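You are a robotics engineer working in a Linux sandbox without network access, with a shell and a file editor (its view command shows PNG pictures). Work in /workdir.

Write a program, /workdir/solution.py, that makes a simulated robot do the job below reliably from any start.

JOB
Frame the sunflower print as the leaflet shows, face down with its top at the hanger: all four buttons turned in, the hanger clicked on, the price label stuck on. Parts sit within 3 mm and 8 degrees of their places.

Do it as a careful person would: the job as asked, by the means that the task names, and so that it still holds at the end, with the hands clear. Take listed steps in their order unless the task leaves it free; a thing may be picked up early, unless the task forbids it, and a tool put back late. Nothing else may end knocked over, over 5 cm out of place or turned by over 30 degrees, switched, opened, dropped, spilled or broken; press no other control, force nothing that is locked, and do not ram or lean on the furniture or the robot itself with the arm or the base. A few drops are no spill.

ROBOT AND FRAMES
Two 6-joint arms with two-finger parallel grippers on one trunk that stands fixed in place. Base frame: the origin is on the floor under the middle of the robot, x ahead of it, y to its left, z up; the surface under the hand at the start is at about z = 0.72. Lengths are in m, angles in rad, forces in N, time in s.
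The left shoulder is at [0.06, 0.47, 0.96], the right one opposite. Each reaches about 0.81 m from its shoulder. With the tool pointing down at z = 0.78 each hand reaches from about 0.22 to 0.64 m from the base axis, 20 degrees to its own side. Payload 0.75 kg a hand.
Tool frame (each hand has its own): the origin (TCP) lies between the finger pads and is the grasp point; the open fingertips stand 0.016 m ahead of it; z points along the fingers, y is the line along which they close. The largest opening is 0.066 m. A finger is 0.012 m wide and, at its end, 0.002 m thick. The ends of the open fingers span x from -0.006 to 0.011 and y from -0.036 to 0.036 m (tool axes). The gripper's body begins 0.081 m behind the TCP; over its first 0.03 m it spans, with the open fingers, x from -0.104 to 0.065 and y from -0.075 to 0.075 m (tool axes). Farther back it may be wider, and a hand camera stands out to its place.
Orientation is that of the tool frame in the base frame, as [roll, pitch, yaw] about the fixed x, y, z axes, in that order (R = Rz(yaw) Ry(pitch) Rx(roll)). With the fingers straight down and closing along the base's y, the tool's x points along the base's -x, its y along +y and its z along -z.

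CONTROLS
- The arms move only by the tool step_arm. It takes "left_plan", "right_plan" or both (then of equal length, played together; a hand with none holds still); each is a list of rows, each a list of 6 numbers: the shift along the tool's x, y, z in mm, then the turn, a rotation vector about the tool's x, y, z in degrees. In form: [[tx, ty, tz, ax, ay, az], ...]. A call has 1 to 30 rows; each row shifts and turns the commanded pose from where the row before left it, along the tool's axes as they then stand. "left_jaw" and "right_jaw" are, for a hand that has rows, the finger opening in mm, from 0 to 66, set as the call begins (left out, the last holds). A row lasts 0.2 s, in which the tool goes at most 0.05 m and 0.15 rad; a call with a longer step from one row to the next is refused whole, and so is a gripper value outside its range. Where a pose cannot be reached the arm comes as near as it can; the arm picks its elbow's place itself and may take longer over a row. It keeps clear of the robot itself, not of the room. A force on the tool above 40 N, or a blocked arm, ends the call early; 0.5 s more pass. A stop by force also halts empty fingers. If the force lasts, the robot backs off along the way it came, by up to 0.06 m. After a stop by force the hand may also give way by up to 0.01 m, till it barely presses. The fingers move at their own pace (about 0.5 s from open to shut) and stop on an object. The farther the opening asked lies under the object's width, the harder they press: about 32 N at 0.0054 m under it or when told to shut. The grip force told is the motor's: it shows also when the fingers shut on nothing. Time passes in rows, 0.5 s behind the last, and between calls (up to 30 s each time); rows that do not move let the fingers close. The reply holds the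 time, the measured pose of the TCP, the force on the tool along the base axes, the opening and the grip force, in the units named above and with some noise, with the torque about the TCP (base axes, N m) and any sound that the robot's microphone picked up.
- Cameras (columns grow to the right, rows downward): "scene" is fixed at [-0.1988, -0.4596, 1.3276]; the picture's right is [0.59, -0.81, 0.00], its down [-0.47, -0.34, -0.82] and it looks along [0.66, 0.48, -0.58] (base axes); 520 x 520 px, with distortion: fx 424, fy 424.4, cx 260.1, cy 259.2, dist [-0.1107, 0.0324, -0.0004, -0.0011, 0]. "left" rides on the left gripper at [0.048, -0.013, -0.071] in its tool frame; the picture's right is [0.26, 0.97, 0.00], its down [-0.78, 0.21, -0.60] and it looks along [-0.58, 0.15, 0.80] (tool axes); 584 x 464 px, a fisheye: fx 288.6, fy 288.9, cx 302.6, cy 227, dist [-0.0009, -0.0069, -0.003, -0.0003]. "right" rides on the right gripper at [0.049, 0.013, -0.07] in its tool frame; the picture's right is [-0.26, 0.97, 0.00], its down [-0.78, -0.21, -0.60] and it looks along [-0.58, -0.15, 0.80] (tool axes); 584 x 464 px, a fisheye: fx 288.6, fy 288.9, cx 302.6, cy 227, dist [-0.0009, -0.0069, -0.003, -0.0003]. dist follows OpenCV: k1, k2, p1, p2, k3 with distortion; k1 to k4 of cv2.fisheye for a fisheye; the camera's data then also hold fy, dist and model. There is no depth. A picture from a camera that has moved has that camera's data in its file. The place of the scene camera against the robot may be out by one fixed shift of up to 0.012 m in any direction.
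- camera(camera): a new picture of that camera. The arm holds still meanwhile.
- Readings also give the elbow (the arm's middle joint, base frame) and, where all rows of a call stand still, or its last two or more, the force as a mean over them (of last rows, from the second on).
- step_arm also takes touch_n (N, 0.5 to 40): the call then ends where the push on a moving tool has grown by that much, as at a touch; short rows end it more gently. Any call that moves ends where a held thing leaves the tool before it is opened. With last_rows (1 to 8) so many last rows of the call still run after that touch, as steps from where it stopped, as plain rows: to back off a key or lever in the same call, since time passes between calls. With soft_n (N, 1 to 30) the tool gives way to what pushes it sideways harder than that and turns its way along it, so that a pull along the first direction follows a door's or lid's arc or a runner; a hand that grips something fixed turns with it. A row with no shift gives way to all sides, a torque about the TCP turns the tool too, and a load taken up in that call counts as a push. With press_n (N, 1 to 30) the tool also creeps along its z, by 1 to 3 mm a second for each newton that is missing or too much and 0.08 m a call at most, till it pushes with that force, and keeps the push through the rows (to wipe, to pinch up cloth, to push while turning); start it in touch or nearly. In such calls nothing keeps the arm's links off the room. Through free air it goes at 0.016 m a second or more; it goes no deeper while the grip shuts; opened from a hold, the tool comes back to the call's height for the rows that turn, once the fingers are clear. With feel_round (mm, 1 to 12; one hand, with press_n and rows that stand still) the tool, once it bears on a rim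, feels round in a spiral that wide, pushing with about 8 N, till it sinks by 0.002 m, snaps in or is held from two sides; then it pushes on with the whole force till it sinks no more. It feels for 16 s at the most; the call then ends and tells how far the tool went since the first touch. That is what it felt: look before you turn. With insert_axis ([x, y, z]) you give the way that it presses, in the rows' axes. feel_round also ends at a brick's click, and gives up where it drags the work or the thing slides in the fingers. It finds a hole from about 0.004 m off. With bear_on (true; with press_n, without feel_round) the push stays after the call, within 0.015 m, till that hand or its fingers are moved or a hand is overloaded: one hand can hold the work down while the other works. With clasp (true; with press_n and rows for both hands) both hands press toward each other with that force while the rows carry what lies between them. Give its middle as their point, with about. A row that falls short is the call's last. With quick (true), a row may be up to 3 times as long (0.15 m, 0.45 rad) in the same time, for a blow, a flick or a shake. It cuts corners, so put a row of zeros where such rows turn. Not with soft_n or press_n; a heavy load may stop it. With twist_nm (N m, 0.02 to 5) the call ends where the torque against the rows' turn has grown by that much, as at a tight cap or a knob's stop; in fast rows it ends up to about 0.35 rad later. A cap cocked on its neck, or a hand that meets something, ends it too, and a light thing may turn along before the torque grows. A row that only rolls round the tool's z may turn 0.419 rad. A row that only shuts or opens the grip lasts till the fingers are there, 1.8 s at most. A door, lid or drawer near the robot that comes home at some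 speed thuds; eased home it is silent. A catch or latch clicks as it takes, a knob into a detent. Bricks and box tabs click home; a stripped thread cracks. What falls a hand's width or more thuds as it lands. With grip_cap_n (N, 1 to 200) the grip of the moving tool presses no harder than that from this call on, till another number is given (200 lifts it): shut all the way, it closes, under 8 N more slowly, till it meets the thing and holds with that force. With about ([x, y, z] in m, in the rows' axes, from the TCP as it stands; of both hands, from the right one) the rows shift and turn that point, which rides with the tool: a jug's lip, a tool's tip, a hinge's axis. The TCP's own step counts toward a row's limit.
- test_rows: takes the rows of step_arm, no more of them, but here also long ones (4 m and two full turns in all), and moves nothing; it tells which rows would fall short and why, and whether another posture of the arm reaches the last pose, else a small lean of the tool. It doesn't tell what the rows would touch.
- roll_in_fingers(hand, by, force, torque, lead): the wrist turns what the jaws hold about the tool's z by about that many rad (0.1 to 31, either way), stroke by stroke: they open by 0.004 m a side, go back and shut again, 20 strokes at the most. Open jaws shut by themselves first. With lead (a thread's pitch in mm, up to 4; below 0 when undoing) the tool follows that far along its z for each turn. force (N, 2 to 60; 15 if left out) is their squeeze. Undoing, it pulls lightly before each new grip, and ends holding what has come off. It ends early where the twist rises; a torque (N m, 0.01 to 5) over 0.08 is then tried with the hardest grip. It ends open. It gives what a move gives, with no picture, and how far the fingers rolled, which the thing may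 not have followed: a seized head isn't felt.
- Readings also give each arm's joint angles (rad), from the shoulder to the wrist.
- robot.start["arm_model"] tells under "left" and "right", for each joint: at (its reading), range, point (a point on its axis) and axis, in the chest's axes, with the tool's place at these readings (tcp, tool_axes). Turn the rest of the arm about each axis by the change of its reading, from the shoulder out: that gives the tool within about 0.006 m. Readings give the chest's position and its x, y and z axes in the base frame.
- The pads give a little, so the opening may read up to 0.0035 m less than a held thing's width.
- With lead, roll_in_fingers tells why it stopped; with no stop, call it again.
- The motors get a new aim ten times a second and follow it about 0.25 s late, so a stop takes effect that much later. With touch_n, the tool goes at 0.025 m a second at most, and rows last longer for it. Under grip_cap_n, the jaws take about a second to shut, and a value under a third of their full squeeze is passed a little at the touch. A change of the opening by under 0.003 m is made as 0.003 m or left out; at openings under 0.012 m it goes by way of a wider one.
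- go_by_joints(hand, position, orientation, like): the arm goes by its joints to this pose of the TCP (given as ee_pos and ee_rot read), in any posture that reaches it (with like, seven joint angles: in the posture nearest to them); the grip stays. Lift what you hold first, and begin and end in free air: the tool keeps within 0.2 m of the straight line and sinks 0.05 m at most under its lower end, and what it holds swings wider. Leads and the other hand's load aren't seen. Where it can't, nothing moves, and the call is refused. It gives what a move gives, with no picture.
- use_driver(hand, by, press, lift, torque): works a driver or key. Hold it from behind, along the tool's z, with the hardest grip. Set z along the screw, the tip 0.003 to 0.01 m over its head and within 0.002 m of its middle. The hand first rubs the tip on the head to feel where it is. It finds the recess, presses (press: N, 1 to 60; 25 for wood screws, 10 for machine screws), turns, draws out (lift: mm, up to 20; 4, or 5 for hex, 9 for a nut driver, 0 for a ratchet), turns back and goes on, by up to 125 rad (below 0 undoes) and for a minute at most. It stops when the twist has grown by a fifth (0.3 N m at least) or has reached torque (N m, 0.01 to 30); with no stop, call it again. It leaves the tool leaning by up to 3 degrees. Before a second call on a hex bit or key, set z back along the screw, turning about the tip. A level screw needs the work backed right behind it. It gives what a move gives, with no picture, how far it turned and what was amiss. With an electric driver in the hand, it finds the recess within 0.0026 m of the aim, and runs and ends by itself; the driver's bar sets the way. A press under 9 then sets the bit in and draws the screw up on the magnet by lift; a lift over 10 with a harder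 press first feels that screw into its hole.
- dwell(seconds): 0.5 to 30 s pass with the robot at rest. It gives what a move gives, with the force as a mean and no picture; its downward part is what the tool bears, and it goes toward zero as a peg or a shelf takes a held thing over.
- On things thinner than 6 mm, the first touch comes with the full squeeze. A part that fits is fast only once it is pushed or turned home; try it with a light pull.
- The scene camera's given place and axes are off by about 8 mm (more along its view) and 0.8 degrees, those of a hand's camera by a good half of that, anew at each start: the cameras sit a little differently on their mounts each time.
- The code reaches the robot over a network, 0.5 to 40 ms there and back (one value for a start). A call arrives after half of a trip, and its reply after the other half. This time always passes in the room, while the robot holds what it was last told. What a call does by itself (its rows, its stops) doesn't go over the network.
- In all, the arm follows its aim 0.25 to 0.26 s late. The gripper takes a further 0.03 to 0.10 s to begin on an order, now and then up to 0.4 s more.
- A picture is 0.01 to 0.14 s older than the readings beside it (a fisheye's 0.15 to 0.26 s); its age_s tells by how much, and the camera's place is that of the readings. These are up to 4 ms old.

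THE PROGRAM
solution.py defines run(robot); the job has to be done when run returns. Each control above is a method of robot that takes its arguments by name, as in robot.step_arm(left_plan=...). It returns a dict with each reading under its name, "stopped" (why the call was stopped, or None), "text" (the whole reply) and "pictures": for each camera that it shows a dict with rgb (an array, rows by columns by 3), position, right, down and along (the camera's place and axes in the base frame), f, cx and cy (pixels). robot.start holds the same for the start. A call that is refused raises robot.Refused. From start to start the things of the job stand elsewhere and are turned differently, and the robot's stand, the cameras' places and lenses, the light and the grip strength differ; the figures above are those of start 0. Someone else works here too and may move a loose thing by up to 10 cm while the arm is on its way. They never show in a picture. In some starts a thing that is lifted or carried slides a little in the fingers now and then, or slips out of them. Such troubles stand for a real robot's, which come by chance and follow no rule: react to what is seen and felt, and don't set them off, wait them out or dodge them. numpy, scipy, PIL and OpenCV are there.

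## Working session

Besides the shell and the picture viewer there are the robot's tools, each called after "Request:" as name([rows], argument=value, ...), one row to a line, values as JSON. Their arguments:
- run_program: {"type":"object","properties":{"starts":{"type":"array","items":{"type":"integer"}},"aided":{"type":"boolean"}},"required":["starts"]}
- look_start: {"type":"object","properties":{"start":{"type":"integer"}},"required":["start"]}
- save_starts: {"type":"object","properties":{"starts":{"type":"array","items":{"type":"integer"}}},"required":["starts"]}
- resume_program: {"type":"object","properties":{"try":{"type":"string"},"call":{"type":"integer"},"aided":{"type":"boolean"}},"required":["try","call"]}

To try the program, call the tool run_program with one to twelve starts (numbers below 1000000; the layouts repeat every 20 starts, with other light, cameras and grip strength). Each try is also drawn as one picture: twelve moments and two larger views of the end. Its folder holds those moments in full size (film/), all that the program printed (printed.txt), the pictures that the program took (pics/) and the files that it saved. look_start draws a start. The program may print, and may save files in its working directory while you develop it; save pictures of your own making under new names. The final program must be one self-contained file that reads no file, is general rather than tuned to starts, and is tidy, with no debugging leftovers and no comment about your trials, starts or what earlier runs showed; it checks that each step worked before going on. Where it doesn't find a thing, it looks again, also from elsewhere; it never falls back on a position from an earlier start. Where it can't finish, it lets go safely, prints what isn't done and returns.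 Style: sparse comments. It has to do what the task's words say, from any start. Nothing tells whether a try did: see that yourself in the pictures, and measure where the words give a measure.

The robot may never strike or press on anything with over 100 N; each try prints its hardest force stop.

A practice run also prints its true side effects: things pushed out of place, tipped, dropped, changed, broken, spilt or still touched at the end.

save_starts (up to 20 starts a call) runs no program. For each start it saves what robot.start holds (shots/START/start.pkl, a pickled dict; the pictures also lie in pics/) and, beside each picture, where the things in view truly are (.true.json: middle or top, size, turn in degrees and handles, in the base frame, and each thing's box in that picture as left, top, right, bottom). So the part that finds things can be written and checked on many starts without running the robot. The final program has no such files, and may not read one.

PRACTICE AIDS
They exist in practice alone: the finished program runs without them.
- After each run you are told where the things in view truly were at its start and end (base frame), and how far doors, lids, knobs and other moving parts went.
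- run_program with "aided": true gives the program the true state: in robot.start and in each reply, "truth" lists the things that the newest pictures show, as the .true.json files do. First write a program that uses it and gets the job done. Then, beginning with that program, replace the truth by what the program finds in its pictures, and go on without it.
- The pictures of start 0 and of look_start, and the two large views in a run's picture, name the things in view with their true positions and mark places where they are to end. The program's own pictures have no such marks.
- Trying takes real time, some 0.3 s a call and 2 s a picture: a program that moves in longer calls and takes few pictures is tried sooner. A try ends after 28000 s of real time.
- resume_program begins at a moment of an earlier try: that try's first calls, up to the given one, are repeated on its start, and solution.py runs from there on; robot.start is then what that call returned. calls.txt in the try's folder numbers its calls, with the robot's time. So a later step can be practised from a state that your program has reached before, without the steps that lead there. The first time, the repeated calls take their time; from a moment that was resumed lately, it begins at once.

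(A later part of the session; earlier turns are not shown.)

```bash
cd /workdir && ls && wc -l src/* dev/* && cat build.sh && cat src/a_geom.py src/b_arm.py
```

```text
__pycache__
build.sh
dev
devlib.py
err13.pkl
fake.py
kept.py
kl.py
lib.py
n.sh
notes.sh
pics
runs
shots
sim.py
solution.py
src
src_v1
start0
t1.py
t10.py
t11.py
t12.py
t13.py
t14.py
t15.py
t16.py
t17.py
t18.py
t19.py
t2.py
t20.py
t21.py
t22.py
t23.py
t24.py
t25.py
t26.py
t27.py
t28.py
t29.py
t3.py
t30.py
t31.py
t32.py
t33.py
t34.py
t35.py
t36.py
t37.py
t38.py
t39.py
t4.py
t40.py
t5.py
t6.py
t7.py
t8.py
t9.py
tile.py
truth.py
v
   133 src/a_geom.py
   327 src/b_arm.py
   259 src/c_vision.py
   245 src/d_things.py
   222 src/e_job.py
   265 src/f_sheets.py
    62 src/g_buttons.py
   159 src/h_hanger.py
   132 src/i_label.py
    94 dev/base.py
    34 dev/cam.py
    97 dev/dbg.py
    23 dev/e1.py
    38 dev/e2.py
    21 dev/e3.py
    22 dev/e4.py
    48 dev/edge.py
    26 dev/full.py
    13 dev/r1.py
    24 dev/r10.py
    20 dev/r2.py
    24 dev/r3.py
    11 dev/r4.py
    21 dev/r5.py
     9 dev/r6.py
     8 dev/r7.py
    19 dev/r8.py
    17 dev/r9.py
     9 dev/s1.py
    27 dev/s10.py
     5 dev/s11.py
    31 dev/s12.py
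    26 dev/s13.py
    10 dev/s14.py
    35 dev/s15.py
    24 dev/s16.py
     8 dev/s17.py
    14 dev/s2.py
    21 dev/s3.py
    14 dev/s4.py
    18 dev/s5.py
    11 dev/s6.py
    18 dev/s7.py
    13 dev/s8.py
    16 dev/s9.py
  2673 total
#!/bin/bash
# build.sh [experiment]
cd /workdir
if [ -n "$1" ]; then cat src/[a-y]*.py dev/dbg.py dev/$1.py > solution.py; else cat src/[a-z]*.py > solution.py; fi
python -m py_compile solution.py
"""Frame the sunflower print with two arms, guided by the cameras on their hands."""
import itertools

import cv2
import numpy as np
from scipy.sparse.csgraph import dijkstra
from scipy.spatial import cKDTree
from scipy.spatial.transform import Rotation

MM = 0.001
DEG = np.pi / 180
TABLE = 0.72
X, Y, Z = np.eye(3)


class Trouble(Exception):
    """A step did not go as it should."""


# ---------------------------------------------------------------- geometry

def length(v):
    return np.linalg.norm(v, axis=-1)


def unit(v):
    v = np.asarray(v, float)
    return v / (length(v)[..., None] + 1e-12)


def pose(R=np.eye(3), p=(0, 0, 0)):
    T = np.eye(4)
    T[:3, :3], T[:3, 3] = R, p
    return T


def shift(x=0.0, y=0.0, z=0.0):
    return pose(p=(x, y, z))


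def turn(vector):
    return pose(Rotation.from_rotvec(vector).as_matrix())


def flat(x, y, yaw, z=TABLE):
    return shift(x, y, z) @ turn(Z * yaw)


def yaw_of(T):
    return np.arctan2(T[1, 0], T[0, 0])


def wrap(angle):
    return (angle + np.pi) % (2 * np.pi) - np.pi


def facing(z, y, p=(0, 0, 0)):
    z = unit(z)
    x = unit(np.cross(y, z))
    return pose(np.c_[x, np.cross(z, x), z], p)


def heading(azimuth, elevation):
    return np.array([np.cos(azimuth) * np.cos(elevation), np.sin(azimuth) * np.cos(elevation), np.sin(elevation)])


def inv(T):
    return pose(T[:3, :3].T, -T[:3, :3].T @ T[:3, 3])


def apply(T, P):
    return np.asarray(P, float) @ T[:3, :3].T + T[:3, 3]


def nudge(T, step):
    return T @ shift(*step[:3]) @ turn(step[3:])


def change(A, B):
    D = inv(A) @ B
    return np.r_[D[:3, 3], Rotation.from_matrix(D[:3, :3]).as_rotvec()]


def between(poses, step):
    """Poses at even steps along straight lines through the given ones."""
    way = []
    for a, b in zip(poses, poses[1:]):
        whole = change(a, b)
        n = int(max(length(whole[:3]), 0.15 * length(whole[3:])) / step) + 1
        way += [nudge(a, whole * (k + 1) / n) for k in range(n)]
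    return way


def about(point, vector):
    return shift(*point) @ turn(vector) @ shift(*-np.asarray(point))


def adjoint(T):
    R = T[:3, :3]
    return np.block([[R, np.cross(T[:3, 3], R.T).T], [np.zeros((3, 3)), R]])


def spin(axis, angle):
    i, j = (axis + 1) % 3, (axis + 2) % 3
    R = np.zeros(np.shape(angle) + (3, 3))
    R[..., axis, axis] = 1
    R[..., i, i] = R[..., j, j] = np.cos(angle)
    R[..., j, i], R[..., i, j] = np.sin(angle), -np.sin(angle)
    return R


def slab(near, far):
    """Corners of a solid between two sections (z, x0, x1, y0, y1) given in mm."""
    return MM * np.array([[[(x, y, s[0]) for y in s[3:5]] for x in s[1:3]] for s in (near, far)])


def block(x0, x1, y0, y1, z0, z1):
    return slab((z0, x0, x1, y0, y1), (z1, x0, x1, y0, y1))


def skin(solid, step):
    """Points spread over the surface of a solid."""
    counts = [int(np.ceil(length(np.diff(solid, axis=k)).max() / step)) + 1 for k in range(3)]
    weights = [np.linspace((1, 0), (0, 1), n) for n in counts]
    points = np.einsum('ia,jb,kc,abcx->ijkx', *weights, solid)
    outer = np.ones(counts, bool)
    outer[1:-1, 1:-1, 1:-1] = False
    return points[outer]


def outside(solid, P):
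    """How far points lie outside an upright block."""
    return np.maximum(solid[0, 0, 0] - P, P - solid[1, 1, 1]).max(-1)


# ---------------------------------------------------------------- the arms

UPPER, CRANK, FORE, HAND = np.hypot(0.3, 0.06), np.arctan2(0.06, 0.3), 0.3, 0.2
LOWEST = np.array([-2.0, -1.7, 0.6, -2.98, 0.25, -2.98])
HIGHEST = np.array([2.0, 1.15, 2.95, 2.98, 2.12, 2.98])
EFFORT = np.array([1.0, 1.0, 1.0, 0.5, 0.5, 0.3])
PULSE_GAIN = np.array([0.4, 0.8, 0.5, 0.35, 0.35, 0.35])
PULSE_FLOOR = np.array([1.2, 1.3, 1.5, 0.4, 0.4, 0.4])
STIFFNESS = np.array([200.0, 200.0, 250.0, 45.0, 60.0, 10.0])
OPEN = 66 * MM
TIP = MM * np.array([4.0, 0.0, 16.0])

FINGER = [(16, -1.5, 9.5, 0, 2), (-26, -17, 17, 3, 20), (-55, -26, 33, 6, 31), (-81, -26, 33, 6, 42)]
PALM = [block(-32, 32, -75, 75, -115, -81), block(-104, 0, -28, 28, -150, -81),
        block(0, 66, -38, 38, -140, -72), block(-35, 35, -40, 40, -215, -115)]
FOREARM = block(-32, 32, -42, 42, -30, 300)
BLINKERS = [block(-26, 12, 31, 75, -40, 17), block(-26, 12, -75, -31, -40, 17)]
PEDESTAL = block(-75, 75, -75, 75, -240, 40)
DECK = block(-400, 182, -700, 700, 600, 842)


def hand_solids(gap):
    finger = [slab(a, b) + Y * gap / 2 for a, b in zip(FINGER, FINGER[1:])]
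    return finger + [part * (1, -1, 1) for part in finger] + PALM


def lowest(T):
    """Midway between the fingertips' corners that lie lowest in this pose."""
    return TIP - X * 5.5 * MM * np.clip(20 * T[2, 0], -1, 1)


def links(shoulder, q):
    """Place and axes of forearm and hand, for one set of joint angles or for many."""
    q = np.moveaxis(np.asarray(q), -1, 0)
    base = spin(2, q[0])
    elbow = shoulder + UPPER * (base @ spin(1, q[1] + CRANK))[..., 2]
    fore = base @ spin(1, q[1] + q[2])
    hand = fore @ spin(2, q[3]) @ spin(1, q[4]) @ spin(2, q[5])
    return fore, elbow, hand, elbow + FORE * fore[..., 2] + HAND * hand[..., 2]


def forward(shoulder, q):
    return pose(*links(shoulder, q)[2:])


def backward(shoulder, T):
    w = T[:3, 3] - HAND * T[:3, 2] - shoulder
    bend = np.arccos(np.clip((w @ w - UPPER ** 2 - FORE ** 2) / (2 * UPPER * FORE), -1, 1))
    lean = np.arctan2(np.hypot(w[0], w[1]), w[2]) - np.arctan2(FORE * np.sin(bend), UPPER + FORE * np.cos(bend))
    swing = np.arctan2(w[1], w[0])
    M = (spin(2, swing) @ spin(1, lean + bend)).T @ T[:3, :3]
    return np.array([swing, lean - CRANK, bend + CRANK, np.arctan2(M[1, 2], M[0, 2]),
                     np.arccos(np.clip(M[2, 2], -1, 1)), np.arctan2(M[2, 1], -M[2, 0])])


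def leeway(q):
    return np.minimum(q - LOWEST, HIGHEST - q).min(-1)


class Arm:
    """One arm. Poses are those of the real fingers: the readings corrected by what the camera has shown."""

    def __init__(self, robot, side, things):
        self.robot, self.side, self.things = robot, side, things
        self.sign = 1 if side == 'left' else -1
        self.shoulder = np.array([0.06, 0.47 * self.sign, 0.96])
        self.offset, self.fingers = np.zeros(6), np.eye(4)
        self.bias, self.floor = np.zeros(6), np.zeros((2, 6))
        self.other = self.load = self.outline = None
        self.casts, self.level = [], 188.0
        self.jaw, self.sounds = OPEN, ''
        self.read(robot.start)
        self.lens = inv(self.told) @ camera_pose(robot.start['pictures'][side])
        self.mount = self.lens.copy()
        self.aim = self.told

    def read(self, reply):
        side = self.side
        self.told = pose(Rotation.from_euler('xyz', reply[side + '_ee_rot']).as_matrix(), reply[side + '_ee_pos'])
        self.raw = backward(self.shoulder, self.told)
        self.gap = reply[side + '_finger_gap']
        self.force = np.array(reply.get(side + '_mean force', reply[side + '_ft_force']))

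    @property
    def q(self):
        return self.raw + self.offset

    @property
    def pose(self):
        return self.at(self.q)

    def at(self, q):
        return forward(self.shoulder, q) @ self.fingers

    def joints(self, T):
        return backward(self.shoulder, T @ inv(self.fingers))

    def solids(self):
        fore, elbow = links(self.shoulder, self.q)[:2]
        return [apply(self.pose, part) for part in hand_solids(self.gap)] + [apply(pose(fore, elbow), FOREARM)]

    def hull(self):
        return cKDTree(np.concatenate([skin(part, 0.025) for part in self.solids()]))

    def clearance(self, Q, skip=(), jaw=None, alone=False):
        """Least distance of arm and load from the room and the other arm, for each set of joint angles."""
        fore, elbow, hand, tcp = links(self.shoulder, np.atleast_2d(Q))
        local = [skin(part, 0.025) for part in hand_solids(self.jaw if jaw is None else jaw)]
        thing, grip = self.load or (None, None)
        if thing:
            local += [apply(grip, skin(part, 0.025)) for part in thing.solids]
        local = apply(self.fingers, np.concatenate(local))
        P = np.concatenate([local @ hand.transpose(0, 2, 1) + tcp[:, None],
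                            skin(FOREARM, 0.05) @ fore.transpose(0, 2, 1) + elbow[:, None]], 1).astype(np.float32)
        room = P[..., 2].min(1) - TABLE
        blocks = [(t.pose, part) for t in self.things if t.known and t is not thing and t not in skip
                  for part in t.bulk]
        blocks += [(pose(p=arm.shoulder), PEDESTAL) for arm in (self, self.other)] + [(shift(), DECK)]
        for T, part in blocks:
            room = np.minimum(room, outside(part, apply(inv(T), P)).min(1))
        if alone:
            return room
        return np.minimum(room, self.other.hull().query(P, distance_upper_bound=0.08)[0].min(1) - 0.015)

    def sync(self):
        """Make the commanded pose a known one."""
        for x, z in ((0, 0), (10, 10), (-10, 10), (20, 30)):
            T = shift(x * MM, 0, z * MM) @ forward(self.shoulder, self.raw - self.drag(self.q)[0])
            try:
                self.hear(self.robot.go_by_joints(hand=self.side, position=T[:3, 3].tolist(),
                                                  orientation=Rotation.from_matrix(T[:3, :3]).as_euler('xyz').tolist()))
            except self.robot.Refused:
                continue
            self.aim = T
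            return
        raise Trouble('the %s arm is stuck' % self.side)

    def hear(self, reply):
        self.read(reply)
        self.other.read(reply)
        self.sounds += ''.join(line for line in reply['text'].splitlines() if line.startswith('heard'))

    def play(self, aims, jaw=None, **options):
        """Send joint aims as rows. Tells whether all of them ran."""
        self.jaw = self.jaw if jaw is None else jaw
        rows, poses = [], [self.aim]
        for q in aims:
            last = poses[-1]
            whole = change(last, forward(self.shoulder, q - self.offset))
            parts = int(max(length(whole[:3]) / 0.048, length(whole[3:]) / 0.145)) + 1
            poses += [nudge(last, whole * (k + 1) / parts) for k in range(parts)]
        for a, b in zip(poses, poses[1:]):
            rows.append((change(a, b) / np.repeat([MM, DEG], 3)).tolist())
        for k in range(0, len(rows), 30):
            reply = self.robot.step_arm(**{self.side + '_plan': rows[k:k + 30], self.side + '_jaw': self.jaw / MM},
                                        **options)
            self.hear(reply)
            self.aim = poses[min(k + 30, len(rows))]
            if reply['stopped'] or 'out of reach' in reply['text']:
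                self.sync()
                return False
        return True

    def drag(self, q):
        """How far the joints sag past their aims at these angles, and how far friction holds them back."""
        fore, _, hand, tcp = links(np.zeros(3), q)
        reach, lever = length((tcp - 0.1 * hand[:, 2])[:2]), np.cross(hand[:, 2], -Z)
        sag = [-1.4, 60 * reach - 2, 3, 10 * lever @ fore[:, 2], 6 * lever @ fore @ spin(2, q[3])[:, 1], 0]
        return MM * np.array(sag) + self.bias, MM * np.array([2.5, 7 + 28 * reach, 6.8, 1.8, 3.3, 2.5])

    def follow(self, path, jaw=None, free=True, **options):
        """Run through joint angles, each aim led by the friction that the joint has to overcome."""
        path = np.array([self.q] + list(path))
        ahead = path[np.minimum(np.arange(1, len(path)) + 1, len(path) - 1)]
        behind = path[np.maximum(np.arange(1, len(path)) - 3, 0)]
        lead = np.tanh((ahead - behind) / (3 * MM))
        sag, friction = np.moveaxis([self.drag(q) for q in path[1:]], 1, 0)
        aims = path[1:] - sag + friction * lead
        done = self.play(list(aims) + [aims[-1], path[-1] - sag[-1]], jaw, **options)
        if done and free:
            self.bias += 0.4 * np.clip(self.q - path[-1], -0.012, 0.012) * np.abs(lead[-1])
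        return done

    def line(self, goal, step=0.01, jaw=None, **options):
        return self.through(between([self.pose, goal], step), jaw, **options)

    def through(self, poses, jaw=None, **options):
        path = np.array([self.joints(T) for T in poses])
        if leeway(path).min() < -0.07 or np.abs(np.diff([self.q, *path], axis=0)).max() > 0.6:
            raise Trouble('the %s arm cannot follow that line' % self.side)
        return self.follow(path, jaw, **options)

    def jacobian(self, point=TIP):
        q = self.q
        return np.array([apply(self.at(q + 1e-4 * e), point) - apply(self.at(q), point) for e in np.eye(6)]).T / 1e-4

    def strain(self, force):
        """How far the joints' aims must lie past their angles for the fingertips to push with that force."""
        give = force @ self.jacobian() / STIFFNESS
        return give + np.clip(give, -self.drag(self.q)[1], self.drag(self.q)[1])

    def press(self, forces):
        """Push down where the fingertips rest, harder and harder until something snaps."""
        rest = self.q - self.drag(self.q)[0]
        self.sounds = ''
        for force in forces:
            if not self.play([rest + self.strain(-Z * force)] * 5) or self.sounds:
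                break
        self.play([rest] * 2)

    def grip(self, jaw, rows=3):
        self.play([self.q - self.drag(self.q)[0]] * rows, jaw)

    def settle(self, goal, point=TIP, within=0.5 * MM, tries=8):
        """Work a point of the hand onto its place by short pulses, which move a sticking joint a little."""
        for _ in range(tries):
            q, miss = self.q, apply(goal, point) - apply(self.pose, point)
            wrist = (self.joints(goal) - q)[3:]
            wrist[np.abs(wrist) < 6 * MM] = 0
            if length(miss) < within and not wrist.any():
                break
            J = self.jacobian(point)
            want = np.r_[np.linalg.solve(J[:, :3], miss - J[:, 3:] @ wrist), wrist]
            step = np.clip(want, -0.02, 0.02) * (np.abs(want) * length(J.T) > within / 2.5)
            step[3:] = np.clip(wrist, -0.02, 0.02)
            way, (sag, friction) = ((step > 0).astype(int), np.arange(6)), self.drag(q)
            pulse = np.sign(step) * np.maximum(PULSE_FLOOR * friction + self.floor[way], 0) + step / PULSE_GAIN
            if not self.play([q - sag + pulse, q - sag + step]):
                break
            short = np.abs(step) - (self.q - q) * np.sign(step)
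            self.floor[way] = np.clip(self.floor[way] + np.clip(0.5 * short / PULSE_GAIN, -0.004, 0.004), -0.012, 0.012)
        return length(apply(goal, point) - apply(self.pose, point))

    def route(self, goal, margin, skip=()):
        """Corners of a free way in joint space, from a roadmap whose edges are checked on demand."""
        ends = np.array([self.q, goal])
        slack = np.maximum(margin - self.clearance(ends, skip) + 2 * MM, 0)

        def free(a, b):
            Q = np.linspace(a, b, int(length((b - a) * EFFORT) / 0.03) + 3)
            near = np.exp(-length((Q[:, None] - ends) * EFFORT) / 0.15) @ slack
            return (self.clearance(Q, skip) > margin - near).all()

        if free(*ends):
            return ends
        random = np.random.default_rng(0)
        for spread in (0.25, 0.5, 0.9):
            mix = random.uniform(size=(150, 1))
            nodes = mix * ends[0] + (1 - mix) * ends[1] + random.normal(size=(150, 6)) * spread
            nodes = nodes[leeway(nodes) > 0]
            nodes = np.r_[ends, nodes[self.clearance(nodes, skip) > margin + 0.01]]
            cost = length((nodes[:, None] - nodes) * EFFORT) + 0.1
            cost[0, 1] = cost[1, 0] = np.inf
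            sound = set()
            for _ in range(120):
                far, before = dijkstra(cost, indices=1, return_predecessors=True)
                if np.isinf(far[0]):
                    break
                way = [0]
                while way[-1] != 1:
                    way.append(before[way[-1]])
                for a, b in zip(way, way[1:]):
                    if (a, b) not in sound and not free(nodes[a], nodes[b]):
                        cost[a, b] = cost[b, a] = np.inf
                        break
                    sound.add((a, b))
                else:
                    return nodes[way]
        raise Trouble('no free way for the %s arm' % self.side)

    def travel(self, goal, jaw=None, margin=0.02, skip=()):
        self.jaw = self.jaw if jaw is None else jaw
        if leeway(goal) < -0.05:
            raise Trouble('the %s arm cannot reach that far' % self.side)
        for _ in range(2):
            corners = self.route(goal, margin, skip)
            path, pace = [], 0.07 if self.load else 0.1
            for a, b in zip(corners, corners[1:]):
                n = int(length((b - a) * np.maximum(EFFORT, 0.8)) / pace * 1.25) + 2
                s = np.arange(1, n + 1) / n
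                path += list(a + (s - 0.1 * np.sin(2 * np.pi * s))[:, None] * (b - a))
            if self.follow(path) or np.abs(self.q - goal).max() < 0.06:
                return
        raise Trouble('the %s arm was stopped on its way' % self.side)

    def ease(self, poses, skip=(), jaw=None, margin=0.008):
        """How comfortably the arm passes through these poses; below zero if it cannot."""
        Q = np.array([self.joints(T) for T in poses])
        spare = leeway(Q).min()
        if spare < 0 or np.abs(np.diff(Q, axis=0)).max(initial=0) > 1.5:
            return -1.0
        room = self.clearance(Q, skip, jaw, alone=True).min() - margin
        return min(spare, 0.5) + 15 * min(room, 0.02) if room > 0 else room

    def look(self):
        return View(self, self.robot.camera(camera=self.side)['pictures'][self.side])

    def vantage(self, points, azimuth, elevation, distance, roll=None, skip=(), margin=0.02):
        """Joint angles from which the camera has a free view of some points, as nearly from that direction as can be."""
        camera = inv(self.fingers) @ self.mount
        sight = inv(facing(SIGHT, Y, camera[:3, 3]))
        points = np.atleast_2d(points)
        middle, wanted, now = points.mean(0), heading(azimuth, elevation), self.q
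        rival, options = self.other.hull(), []
        for da, de, far in itertools.product((0, -20, 20, -45, 45, -80, 80), (0, -12, 12, -25), (1, 1.25, 1.6)):
            way = heading(azimuth + da * DEG, elevation + de * DEG)
            eye = middle + way * distance * far
            if rival.query(np.linspace(eye, middle + 0.04 * way, 12))[0].min() < 0.02:
                continue
            for angle in np.arange(0, 360, 30) * DEG:
                T = facing(-way, heading(angle, 0), eye) @ sight
                q = self.joints(T)
                if leeway(q) > 0:
                    rays = unit(apply(inv(T @ camera), points))
                    hidden = shadowed(apply(inv(T), points), camera[:3, 3], BLINKERS)
                    hidden |= (rays[:, 2] < 0.6) | (np.abs(rays[:, 1]) > 0.65)
                    cost = 2.5 * length(way - wanted) + 1.5 * (far - 1) + 3 * max(0.25 - leeway(q), 0) + 4 * hidden.mean()
                    cost += 0.15 * length((q - now) * EFFORT) + (0 if roll is None else 0.3 * abs(q[5] - roll))
                    options.append((cost, q))
        Q = np.array([q for _, q in sorted(options, key=lambda option: option[0])])
        for k in range(0, len(Q), 40):
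            free = self.clearance(Q[k:k + 40], skip) > margin
            if free.any():
                return Q[k + free.argmax()]
        raise Trouble('the %s camera finds no place to look from' % self.side)
```

```bash
cd /workdir && cat src/c_vision.py src/d_things.py
```

```text
# ---------------------------------------------------------------- seeing

WOOD = np.array([225.0, 188.0, 120.0])
SIGHT = unit((-0.24, 0.0, 1.0))
FINGER_LINES = MM * np.array([[(8.9, 0.01, 16.2), (-1.1, -0.21, 15.75)], [(-0.77, -0.35, 17.7), (-23.0, 5.83, -43.3)],
                              [(16.64, 20.18, -26.3), (7.74, 1.19, 17.7)]])


def camera_pose(picture):
    u, _, v = np.linalg.svd(np.c_[picture['right'], picture['down'], picture['along']])
    return pose(u @ v, picture['position'])


def sample(image, uv):
    flat_uv = uv.reshape(-1, uv.shape[-2], 2).astype(np.float32)
    out = cv2.remap(image, flat_uv, None, cv2.INTER_LINEAR, borderMode=cv2.BORDER_REPLICATE)
    return out.reshape(uv.shape[:-1] + image.shape[2:])


def ramp(value, low, high):
    return np.clip((value - low) / (high - low), 0, 1)


def strung(a, b, step=3 * MM, trim=0.04):
    """Points along an edge, and its direction at each."""
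    s = np.linspace(trim, 1 - trim, max(int(length(b - a) / step), 3))[:, None]
    return a + s * (b - a), np.tile(unit(b - a), (len(s), 1))


def shadowed(P, eye, solids):
    """Which points are hidden from the eye by upright blocks."""
    low, high = (np.array([part[k, k, k] for part in solids]) for k in (0, 1))
    ray = np.where(np.abs(eye - P) < 1e-9, 1e-9, eye - P)[:, None]
    a, b = (low + 2e-4 - P[:, None]) / ray, (high - 2e-4 - P[:, None]) / ray
    enter, leave = np.minimum(a, b).max(2), np.maximum(a, b).min(2)
    return ((leave > np.maximum(enter, 0)) & (enter < 1)).any(1)


class View:
    """A picture from a hand's fisheye camera, with its colours set by those of the table."""

    def __init__(self, arm, picture):
        self.arm = arm
        self.focal = np.array([picture['f'], picture.get('fy', picture['f'])])
        self.centre = np.array([picture['cx'], picture['cy']])
        self.bend = np.r_[picture['dist'][3::-1], 1.0]
        self.raw = backward(arm.shoulder, camera_pose(picture) @ inv(arm.lens))
        self.gap = arm.gap
        self.rival = arm.other.solids()
        self.rgb = np.asarray(picture['rgb'], np.float32)
        self.place()
        self.balance()

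    def balance(self):
        """The colour cast is learnt from the camera's first pictures; the brightness is set anew for each."""
        arm, smooth = self.arm, cv2.GaussianBlur(self.rgb, (0, 0), 2)[self.free] + 1
        r, g, b = np.log(smooth / np.median(arm.casts or [WOOD], axis=0)).T
        slack, burnt = 1 if arm.casts else 2.2, smooth[:, 0] > 248
        wood = (np.abs(b - g) < 0.16 * slack) & ((np.abs(r - g) < 0.07 * slack) | burnt) & (smooth[:, 1] > 110)
        if (wood & ~burnt).sum() > 15000 and len(arm.casts) < 7:
            colour = np.median(smooth[wood & ~burnt], axis=0)
            arm.casts.append(colour / colour[1])
        if wood.sum() > 4000:
            arm.level = np.median(smooth[wood, 1])
        cast = np.median(arm.casts or [WOOD], axis=0)
        self.rgb *= np.float32(WOOD / cast * cast[1] / arm.level)

    def place(self):
        arm = self.arm
        q = self.raw + arm.offset
        self.pose = forward(arm.shoulder, q) @ arm.mount
        rows, columns = self.rgb.shape[:2]
        mask = np.zeros((rows, columns), np.uint8)
        cv2.circle(mask, (columns // 2, rows // 2), columns // 2, 1, -1)
        mask[:4] = mask[-4:] = mask[:, :4] = mask[:, -4:] = 0
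        own = [apply(arm.at(q), part) for part in hand_solids(self.gap)[:6]]
        for part in own + self.rival:
            P = apply(inv(self.pose), skin(part, 0.01))
            P = P[P[:, 2] > 0.2 * length(P)]
            if len(P) > 3:
                cv2.fillConvexPoly(mask, cv2.convexHull(self.pixels(P).round().astype(np.int32)), 0)
        self.free = cv2.erode(mask, np.ones((5, 5), np.uint8)) > 0

    def colours(self):
        """Brightness relative to the table, and the logarithms of red and blue over green."""
        r, g, b = np.moveaxis(cv2.GaussianBlur(self.rgb, (0, 0), 1) + 4, -1, 0)
        return g / WOOD[1], np.log(r / g), np.log(b / g)

    def pixels(self, P):
        side = np.hypot(P[..., 0], P[..., 1]) + 1e-12
        angle = np.arctan2(side, P[..., 2])
        radius = angle * np.polyval(self.bend, np.minimum(angle ** 2, 2.5))
        return P[..., :2] * (radius / side)[..., None] * self.focal + self.centre

    def project(self, P):
        return self.pixels(apply(inv(self.pose), P))

    def sees(self, uv):
        return sample(self.free.astype(np.float32), uv) > 0.99

    def crossings(self, image, P, D, sign, reach):
        """Find the edges near the camera-frame points P, running along D, that brighten to the side given by sign."""
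        uv = self.pixels(P)
        along = unit(self.pixels(P + D * MM) - uv)
        across = along[:, ::-1] * (1, -1)
        s = np.arange(-reach - 1.5, reach + 1.6, 0.5)
        line = uv[:, None] + s[:, None] * across[:, None]
        profile = sum(sample(image, line + k * along[:, None]) for k in (-1.2, 0, 1.2)) / 3
        rise = (profile[:, 4:] - profile[:, :-4]) * sign[:, None]
        peak = (rise[:, 1:-1] >= rise[:, :-2]) & (rise[:, 1:-1] > rise[:, 2:])
        worth = peak * np.sqrt(np.maximum(rise[:, 1:-1], 0)) * (1 - 0.4 * (s[3:-3] / reach) ** 2)
        row, k = np.arange(len(uv)), worth.argmax(1)
        a, b, c = rise[row, k], rise[row, k + 1], rise[row, k + 2]
        at = s[k + 3] + 0.25 * np.clip((a - c) / np.minimum(a - 2 * b + c, -1e-6), -1, 1)
        return uv, across, at, b * (worth[row, k] > 0)

    def equations(self, image, T, P, D, sign, reach, faint):
        """Normal equations for a step of the camera-frame pose T toward the edges seen, and the share that fits."""
        C = apply(T, P)
        uv, across, at, rise = self.crossings(image, C, D @ T[:3, :3].T, sign, reach)
        slope = np.stack([((self.pixels(C + 1e-5 * e) - uv) * across).sum(1) for e in T[:3, :3].T], 1) / 1e-5
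        J = np.c_[slope, np.cross(P, slope)]
        weight = ramp(rise, faint, 4 * faint) / (1 + (at / max(reach / 4, 0.5)) ** 2)
        return J.T @ (J * weight[:, None]), J.T @ (at * weight), (rise > faint) & (np.abs(at) < 1)

    def clues(self, thing, reach, blockers=()):
        T = inv(self.pose) @ thing.pose
        eye = inv(T)[:3, 3]
        P, D, sign = thing.edges(eye)
        if not len(P):
            return np.zeros((6, 6)), np.zeros(6), np.zeros(0, bool)
        keep = ~shadowed(P, eye, thing.solids) & self.sees(self.pixels(apply(T, P)))
        for other in blockers:
            if other is not thing:
                B = inv(other.pose) @ thing.pose
                keep &= ~shadowed(apply(B, P), apply(B, eye), other.solids)
        if keep.sum() < 6:
            return np.zeros((6, 6)), np.zeros(6), np.zeros(0, bool)
        image = self.rgb @ np.float32(thing.shade(eye))
        return self.equations(image, T, P[keep], D[keep], sign[keep], reach, thing.faint)


def fit(thing, views, spread, reaches=(6, 4, 3, 2, 2), blockers=()):
    """Move the thing's pose onto its edges in the views. Returns the share of them that are seen where they belong."""
    start, prior = thing.pose, np.diag(np.asarray(spread, float) ** -2)
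    for reach in np.repeat(reaches, 2):
        A, b, hits = zip(*(view.clues(thing, reach, blockers) for view in views))
        thing.firmness = sum(A) + prior
        thing.pose = nudge(thing.pose, np.linalg.solve(thing.firmness, sum(b) - prior @ change(start, thing.pose)))
    hits = np.concatenate(hits)
    return hits.sum() / max(len(hits), thing.least)


def fit_together(things, spreads, own, other, reaches=(10, 6, 4, 3, 2, 1.5)):
    """Fit things in the views of both hands. The other hand's camera is placed by what it sees."""
    n, origin = len(things), things[0].pose
    starts, eye, drift = [thing.pose for thing in things], other.pose, np.zeros(6)
    prior = np.diag(np.concatenate([*spreads, np.repeat([3 * MM, 0.01], 3)]) ** -2)
    for reach in np.repeat(reaches, 2):
        A, hits = prior.copy(), [[] for _ in things]
        b = -prior @ np.concatenate([change(T, thing.pose) for T, thing in zip(starts, things)] + [drift])
        for (k, thing), view in itertools.product(enumerate(things), (own, other)):
            J = np.eye(6, 6 * n + 6, 6 * k)
            J[:, -6:] = adjoint(inv(thing.pose) @ origin) * (view is other)
            firmness, pull, hit = view.clues(thing, reach, things)
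            A, b = A + J.T @ firmness @ J, b + J.T @ pull
            hits[k].extend(hit)
        steps = np.linalg.solve(A, b).reshape(-1, 6)
        for thing, step in zip(things, steps):
            thing.pose = nudge(thing.pose, step)
        drift += steps[-1]
        other.pose = origin @ inv(nudge(origin, drift)) @ eye
    return [sum(hit) / max(len(hit), thing.least) for hit, thing in zip(hits, things)]


def search(thing, views, centre, radius, yaws, grid=3 * MM, seen=0.25):
    """Best place on the table for the thing's pattern of coloured marks, and how well it scores from 0 to 1."""
    P, weight = thing.marks()
    border = int(length(P[:, :2]).max() / grid) + 2
    nx, ny = (2 * int(r / grid) + 1 for r in np.broadcast_to(radius, 2))
    xs, ys = (c + grid * (np.arange(n + 2 * border) - border - n // 2) for c, n in zip(centre, (nx, ny)))
    tints = [np.dstack([thing.tint(view.colours()) * view.free, view.free]).astype(np.float32) for view in views]
    layers = {}
    for z in set(P[:, 2]):
        plane = np.stack(np.broadcast_arrays(xs[:, None], ys, TABLE + z), -1)
        layers[z] = sum(sample(tint, view.project(plane)) for tint, view in zip(tints, views))
    best = (-1.0, None)
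    for yaw in yaws:
        cells = np.rint(apply(turn(Z * yaw), P)[:, :2] / grid).astype(int) + border
        sums = np.zeros((2, nx, ny, 2), np.float32)
        for (i, j), z, w in zip(cells, P[:, 2], weight):
            sums[int(w < 0)] += abs(w) * layers[z][i:i + nx, j:j + ny]
        enough = seen * len(views) * np.array([weight[weight > 0].sum(), -weight[weight < 0].sum()])
        share = sums[..., 0] / np.maximum(sums[..., 1], enough[:, None, None])
        score = cv2.GaussianBlur(share[0] - share[1], (3, 3), 0)
        i, j = np.unravel_index(score.argmax(), score.shape)
        if score[i, j] > best[0]:
            best = (score[i, j], flat(xs[i + border], ys[j + border], yaw))
    return best


def finger_mount(arm, views):
    """Where the camera sits relative to the fingers, from their outline in the mean of several pictures."""
    view = views[-1]
    image = 16 * np.sqrt(np.mean([v.rgb.mean(2) for v in views], axis=0))
    lines = [strung(*((line + Y * view.gap / 2) * (1, s, 1)), step=1.5 * MM) + (-s,)
             for s in (1, -1) for line in FINGER_LINES]
    P, D = (np.concatenate([line[k] for line in lines]) for k in (0, 1))
    sign = np.concatenate([[line[2]] * len(line[0]) for line in lines])
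    start = inv(shift(-2 * MM, 0, 2 * MM) @ arm.lens)
    steps = MM * np.array(list(itertools.product(np.arange(-10.5, 11, 1.5), range(-11, 12), np.arange(-10.5, 11, 1.5))))
    C = apply(start, P[::3] + steps[:, None])
    uv = view.pixels(C)
    across = unit(view.pixels(C + D[::3] @ start[:3, :3].T * MM) - uv)[..., ::-1] * (1, -1) * sign[::3, None]
    smooth = cv2.GaussianBlur(image, (0, 0), 1.5)
    contrast = np.sqrt(np.maximum(sample(smooth, uv + 2.5 * across) - sample(smooth, uv - 2.5 * across), 0))
    T = start @ shift(*steps[contrast.mean(1).argmax()])
    prior = np.diag(np.repeat([5 * MM, 0.1 * DEG], 3) ** -2)
    for reach in (6, 6, 4, 3, 2, 2):
        A, b, hits = view.equations(image, T, P, D, sign, reach, 6)
        T = nudge(T, np.linalg.solve(A + prior, b - prior @ change(start, T)))
    return inv(T), hits.mean()


def calibrate(arms, sightings, places):
    """Joint offsets, camera mounts and the frame's places that best explain the sightings of the frame."""
    spread = np.r_[[0.02] * 6, [5 * MM] * 3, [5 * MM] * 3]
    spread = np.r_[spread, spread, np.tile([0.1, 0.1, 0.3], len(places))]
    slack = np.diag(np.repeat([0.4 * MM, 1.5 * MM], 3) ** 2)
    roots = [np.linalg.cholesky(np.linalg.inv(slack + np.linalg.inv(firmness))).T for *_, firmness in sightings]

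    def unpack(x):
        return ({arm: (x[12 * k:12 * k + 6], nudge(arm.lens, x[12 * k + 6:12 * k + 12])) for k, arm in enumerate(arms)},
                [T @ flat(*step, z=0) for T, step in zip(places, x[24:].reshape(-1, 3))])

    def errors(x):
        model, frames = unpack(x)
        out = [root @ change(seen, inv(forward(arm.shoulder, raw + model[arm][0]) @ model[arm][1]) @ frames[k])
               for root, (arm, raw, k, seen, _) in zip(roots, sightings)]
        for arm in arms:
            if arm.outline is not None:
                out.append(change(np.eye(4), model[arm][1] @ inv(arm.outline)) / np.repeat([1 * MM, 6 * MM], 3))
        return np.array(out)

    x = np.zeros(len(spread))
    for k in range(6):
        e = errors(x)
        J = np.stack([(errors(x + 1e-6 * d) - e) / 1e-6 for d in np.eye(len(x))], -1)
        weight = 1 / np.sqrt(1 + (length(e)[:, None] / 5) ** 2 * (k > 1))
        J, e = (J * weight[..., None]).reshape(-1, len(x)), (e * weight).ravel()
        x -= np.linalg.solve(J.T @ J + np.diag(spread ** -2), J.T @ e + x * spread ** -2)
    model, frames = unpack(x)
    for arm in arms:
        arm.offset, arm.mount = model[arm]
        if arm.outline is not None:
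            arm.fingers = arm.mount @ inv(arm.outline)
    return frames, length(errors(x))


# ---------------------------------------------------------------- the things

def corners(width, height, z, y=0.0):
    return MM * np.array([(sx * width / 2, y + sy * height / 2, z) for sx, sy in ((-1, -1), (1, -1), (1, 1), (-1, 1))])


def outline(points, step=3 * MM):
    """Points and directions round a polygon, which runs anticlockwise when seen from above."""
    P, D = zip(*(strung(a, b, step) for a, b in zip(points, np.roll(points, -1, axis=0))))
    return np.concatenate(P), np.concatenate(D)


def ring(outer, inner, z0, z1):
    (W, H), (w, h) = np.array(outer) / 2, np.array(inner) / 2
    return [block(-W, -w, -H, H, z0, z1), block(w, W, -H, H, z0, z1),
            block(-W, W, -H, -h, z0, z1), block(-W, W, h, H, z0, z1)]


def pattern(inside, around):
    inside, around = np.concatenate(inside), np.concatenate(around)
    return np.r_[inside, around].round(4), np.r_[np.ones(len(inside)), -np.ones(len(around))]


class Thing:
    """Something on the table: its pose, the blocks it is made of, and how it shows in a picture."""
    contrast, faint, least = (-1 / 3,) * 3, 8, 40

    def __init__(self, name, solids, T=None):
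        self.name, self.solids, self.bulk = name, solids, solids
        self.pose, self.known = T, T is not None

    @property
    def centre(self):
        return self.pose[:3, 3]

    def stand(self, T):
        self.pose, self.known = T, True

    def shade(self, eye):
        """Weights of red, green and blue that make it brighter than what is around it."""
        return self.contrast


class Frame(Thing):
    OUTER, REBATE, WINDOW, TOP, LIP = (150.9, 201.0), (103.3, 153.15), (92.0, 141.9), 16.0, 5.7
    least = 300
    PLATE = corners(48.3, 14.25, 16.2, -91.6)

    def __init__(self):
        Thing.__init__(self, 'frame', ring(self.OUTER, self.REBATE, 0, self.TOP)
                       + ring(self.OUTER, self.WINDOW, 0, self.LIP))
        self.bulk = [block(-76, 76, -101, 101, 0, 28)]
        self.filled = []

    @property
    def floor(self):
        """Height of what lies in the rebate."""
        return self.LIP * MM + sum(sheet.thickness for sheet in self.filled)

    def edges(self, eye):
        rims = [(corners(*self.OUTER, self.TOP), 0.2, -1, 0, 1), (corners(*self.OUTER, 0), 0, 1, -2, 0),
                (self.PLATE, 0, -1, 0, -1)]
        rims.append((corners(*self.REBATE, self.TOP), 0.0, -1, -0.2 - 0.1 * len(self.filled), 1))
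        if not self.filled:
            rims += [(corners(*self.WINDOW, self.LIP), 0.0, -1, -0.7, 1), (corners(*self.WINDOW, 0), 0, -1, 0, -1)]
        found = []
        for points, above, outer_sign, below, inner_sign in rims:
            P, D = outline(points)
            outward = (unit(eye - P) * np.cross(D, Z)).sum(1)
            sign = outer_sign * (outward > above) + inner_sign * (outward <= below)
            found.append(np.c_[P, D, sign][sign != 0])
        found = np.concatenate(found)
        return found[:, :3], found[:, 3:6], found[:, 6]

    def tint(self, colours):
        bright, red, blue = colours
        return ramp(bright, 0.68, 0.55) * ramp(blue - red, -0.3, -0.15)

    def marks(self):
        rail = outline(corners(127, 177, self.TOP), 0.008)[0]
        plate = (np.abs(rail[:, 0]) < 0.024) & (rail[:, 1] < 0)
        return pattern([rail[~plate]], [rail[plate], rail[plate], outline(corners(180, 230, self.TOP), 0.016)[0],
                                        outline(corners(66, 116, self.TOP), 0.01)[0]])


class Sheet(Thing):
    """Glass, mat, print or backing: x across, y toward the top, z out of the face."""
    SIZE = (102.0, 152.0)
    UPRIGHT = shift(z=82 * MM) @ turn(X * np.pi / 2)

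    def __init__(self, name, thickness, contrast, tint, window=None):
        half = thickness / 2
        Thing.__init__(self, name, ring(self.SIZE, window, -half, half) if window else [block(-51, 51, -76, 76, -half, half)])
        self.thickness, self.contrast, self.tint, self.window = thickness * MM, contrast, tint, window
        self.holder = Thing(name + ' holder', [block(-62, 62, -34, 34, 0, 22)])
        self.least, self.faint = 180 if window else 100, 5

    def stand(self, T):
        self.pose, self.holder.pose = T @ self.UPRIGHT, T
        self.known = self.holder.known = True

    def edges(self, eye):
        P, D = outline(corners(*self.SIZE, 0))
        if self.window:
            inner = outline(corners(*self.window, 0)[::-1])
            P, D = np.r_[P, inner[0]], np.r_[D, inner[1]]
        beside = ((eye - P) * np.cross(D, Z)).sum(1) > 0
        up, clear = np.sign(eye[2]), np.abs(unit(eye - P)[:, 2]) > 0.3
        P = P + np.outer(np.where(beside, -up, up) * self.thickness / 2, Z)
        return P[clear], D[clear], np.full(clear.sum(), up)

    def marks(self):
        def standing(xs, zs):
            return MM * np.array([(x, 0, z) for x in xs for z in zs])
        heights = (45, 70, 95, 120, 150)
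        inside = [standing((-43, 43), heights), standing((-22, 0, 22), (150,))]
        around = [standing((-60, 60), heights), standing((-40, -13, 13, 40), (168,))]
        (around if self.window else inside).append(standing((-22, 22), (45, 70, 95, 120)))
        return pattern(inside, around)


class Print(Sheet):
    """Its face shows a picture within a white border."""

    def shade(self, eye):
        return (-1, 1, 0) if eye[2] > 0 else self.contrast

    def edges(self, eye):
        if eye[2] < 0:
            return Sheet.edges(self, eye)
        P, D = outline(corners(94, 144, 1))
        clear = unit(eye - P)[:, 2] > 0.3
        return P[clear], D[clear], np.ones(clear.sum())


def glass_tint(colours):
    bright, red, blue = colours
    return ramp(red + 0.4 * blue, -0.07, -0.12) * ramp(blue, -0.08, -0.16) * ramp(blue, -0.75, -0.6) * ramp(bright, 0.4, 0.5)


def mat_tint(colours):
    bright, red, blue = colours
    return ramp(bright, 0.55, 0.68) * ramp(abs(red + 0.02), 0.14, 0.08) * ramp(abs(blue + 0.05), 0.16, 0.1)


def print_tint(colours):
    bright, red, blue = colours
    return ramp(bright, 0.2, 0.4) * np.maximum(ramp(red, -0.15, -0.25) * ramp(blue, -0.15, -0.05), ramp(blue, -0.8, -1.0))


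def backing_tint(colours):
    bright, red, blue = colours
    return ramp(bright, 0.72, 0.6) * ramp(red, 0.22, 0.29) * ramp(blue, -0.75, -0.6)


class Feeder(Thing):
    """The label's feeder; the label lies on it, with its lower end past the front."""
    HEIGHT = 75.0

    def __init__(self):
        Thing.__init__(self, 'label feeder', [block(-60, 60, -59, 59, 0, self.HEIGHT)])

    def tint(self, colours):
        bright, red, blue = colours
        return ramp(bright, 0.6, 0.8) * ramp(blue, -0.22, -0.14)

    def marks(self):
        return pattern([outline(corners(40, 65, self.HEIGHT, -45), 0.008)[0]],
                       [outline(corners(62, 87, self.HEIGHT, -45), 0.008)[0]])


class Leaflet(Thing):
    def __init__(self):
        Thing.__init__(self, 'leaflet', [block(-210, 210, -97 + 0.5 * z, 97, 0, z + 34) for z in range(0, 265, 33)])

    def tint(self, colours):
        bright, red, blue = colours
        return ramp(bright, 0.6, 0.75) * ramp(abs(red - 0.04), 0.1, 0.06) * ramp(abs(blue + 0.13), 0.14, 0.08)

    def marks(self):
        def face(xs, zs):
            return MM * np.array([(x, 0.5 * z - 97, z) for x in xs for z in zs])
        across = np.linspace(-200, 200, 15)
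        return pattern([face(across, (8, 60, 120)), face((-200, 200), (30, 90, 150))],
                       [face(across, (0,)) - 0.012 * Y, face((-224, 224), (8, 30, 60, 90, 120, 150))])


def brass(colours):
    bright, red, blue = colours
    return ramp(blue + 0.5 * red, -0.5, -0.72) * ramp(red, 0.0, 0.1)


class Hanger(Thing):
    """x along its plate, z from the pegs toward the bridge."""
    ON_SIDE = shift(z=5 * MM) @ turn(X * np.pi / 2)
    ON_BACK = shift(z=11 * MM) @ turn(X * np.pi)
    contrast, faint, least = (0.45, 0, -1), 5, 40

    def __init__(self):
        Thing.__init__(self, 'picture hanger', [block(-20, 20, -5, 5, 0, 1.5), block(-11, 11, -5, 5, 9.5, 11),
                                                block(-11, -9, -5, 5, 0, 11), block(9, 11, -5, 5, 0, 11)])
        self.bulk, self.tint = [block(-20, 20, -5, 5, -6, 11)], brass

    def edges(self, eye):
        found = []
        for part, axis, i, j in itertools.product(self.solids, range(3), (0, 1), (0, 1)):
            a, b = np.moveaxis(part, axis, 2)[i, j]
            faces = np.delete([Z, X, Y], axis, 0) * [[2 * i - 1], [2 * j - 1]]
            if np.prod(faces @ (eye - a)) < 0 and length(b - a) > 3 * MM:
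                P, D = strung(a, b, MM, 0.1)
                left = unit(np.cross(eye - P, D))
                sign = -np.sign(left @ faces.sum(0))
                beside = P - 0.6 * MM * left * sign[:, None]
                clear = ~shadowed(beside + 0.05 * unit(P - eye), eye, self.solids)
                found.append(np.c_[P, D, sign][clear])
        found = np.concatenate(found)
        return found[:, :3], found[:, 3:6], found[:, 6]

    def marks(self):
        plate = [(x, -0.7, z) for x in (-18, -14, -5, 5, 14, 18) for z in (4, 7)]
        bridge = [(x, y, z) for x, y in ((-10, -6), (-9, -10), (0, -10), (9, -10), (10, -6)) for z in (4, 7)]
        beside = MM * np.array([(x, y, 5) for x in (-19, 19) for y in (-9, -12)])
        return pattern([MM * np.array(plate + bridge)], [outline(corners(60, 40, 5, -4), 0.008)[0], beside])


class Label(Thing):
    """x across, y toward its red heading, z out of its face. Its lower third, the tab, may be bent up."""
    SIZE = (50.0, 75.0)
    ON_FEEDER = shift(0, -45 * MM, 75.3 * MM)
    CREASE, HEAD = -12.5 * MM * Y, 37.5 * MM * Y
    contrast, least, bend = (0.3, 0, 0.7), 50, 0.0

    def __init__(self):
        Thing.__init__(self, 'price label', [block(-25, 25, -37.5, 37.5, -0.2, -0.1)])

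    def tab(self, bend):
        return about(self.CREASE, -X * bend)

    def edges(self, eye):
        P, D = outline(corners(*self.SIZE, 0), 2 * MM)
        P = np.where(P[:, 1:2] < self.CREASE[1], apply(self.tab(self.bend), P), P)
        clear = unit(eye - P)[:, 2] > 0.3
        return P[clear], D[clear], np.ones(clear.sum())
```

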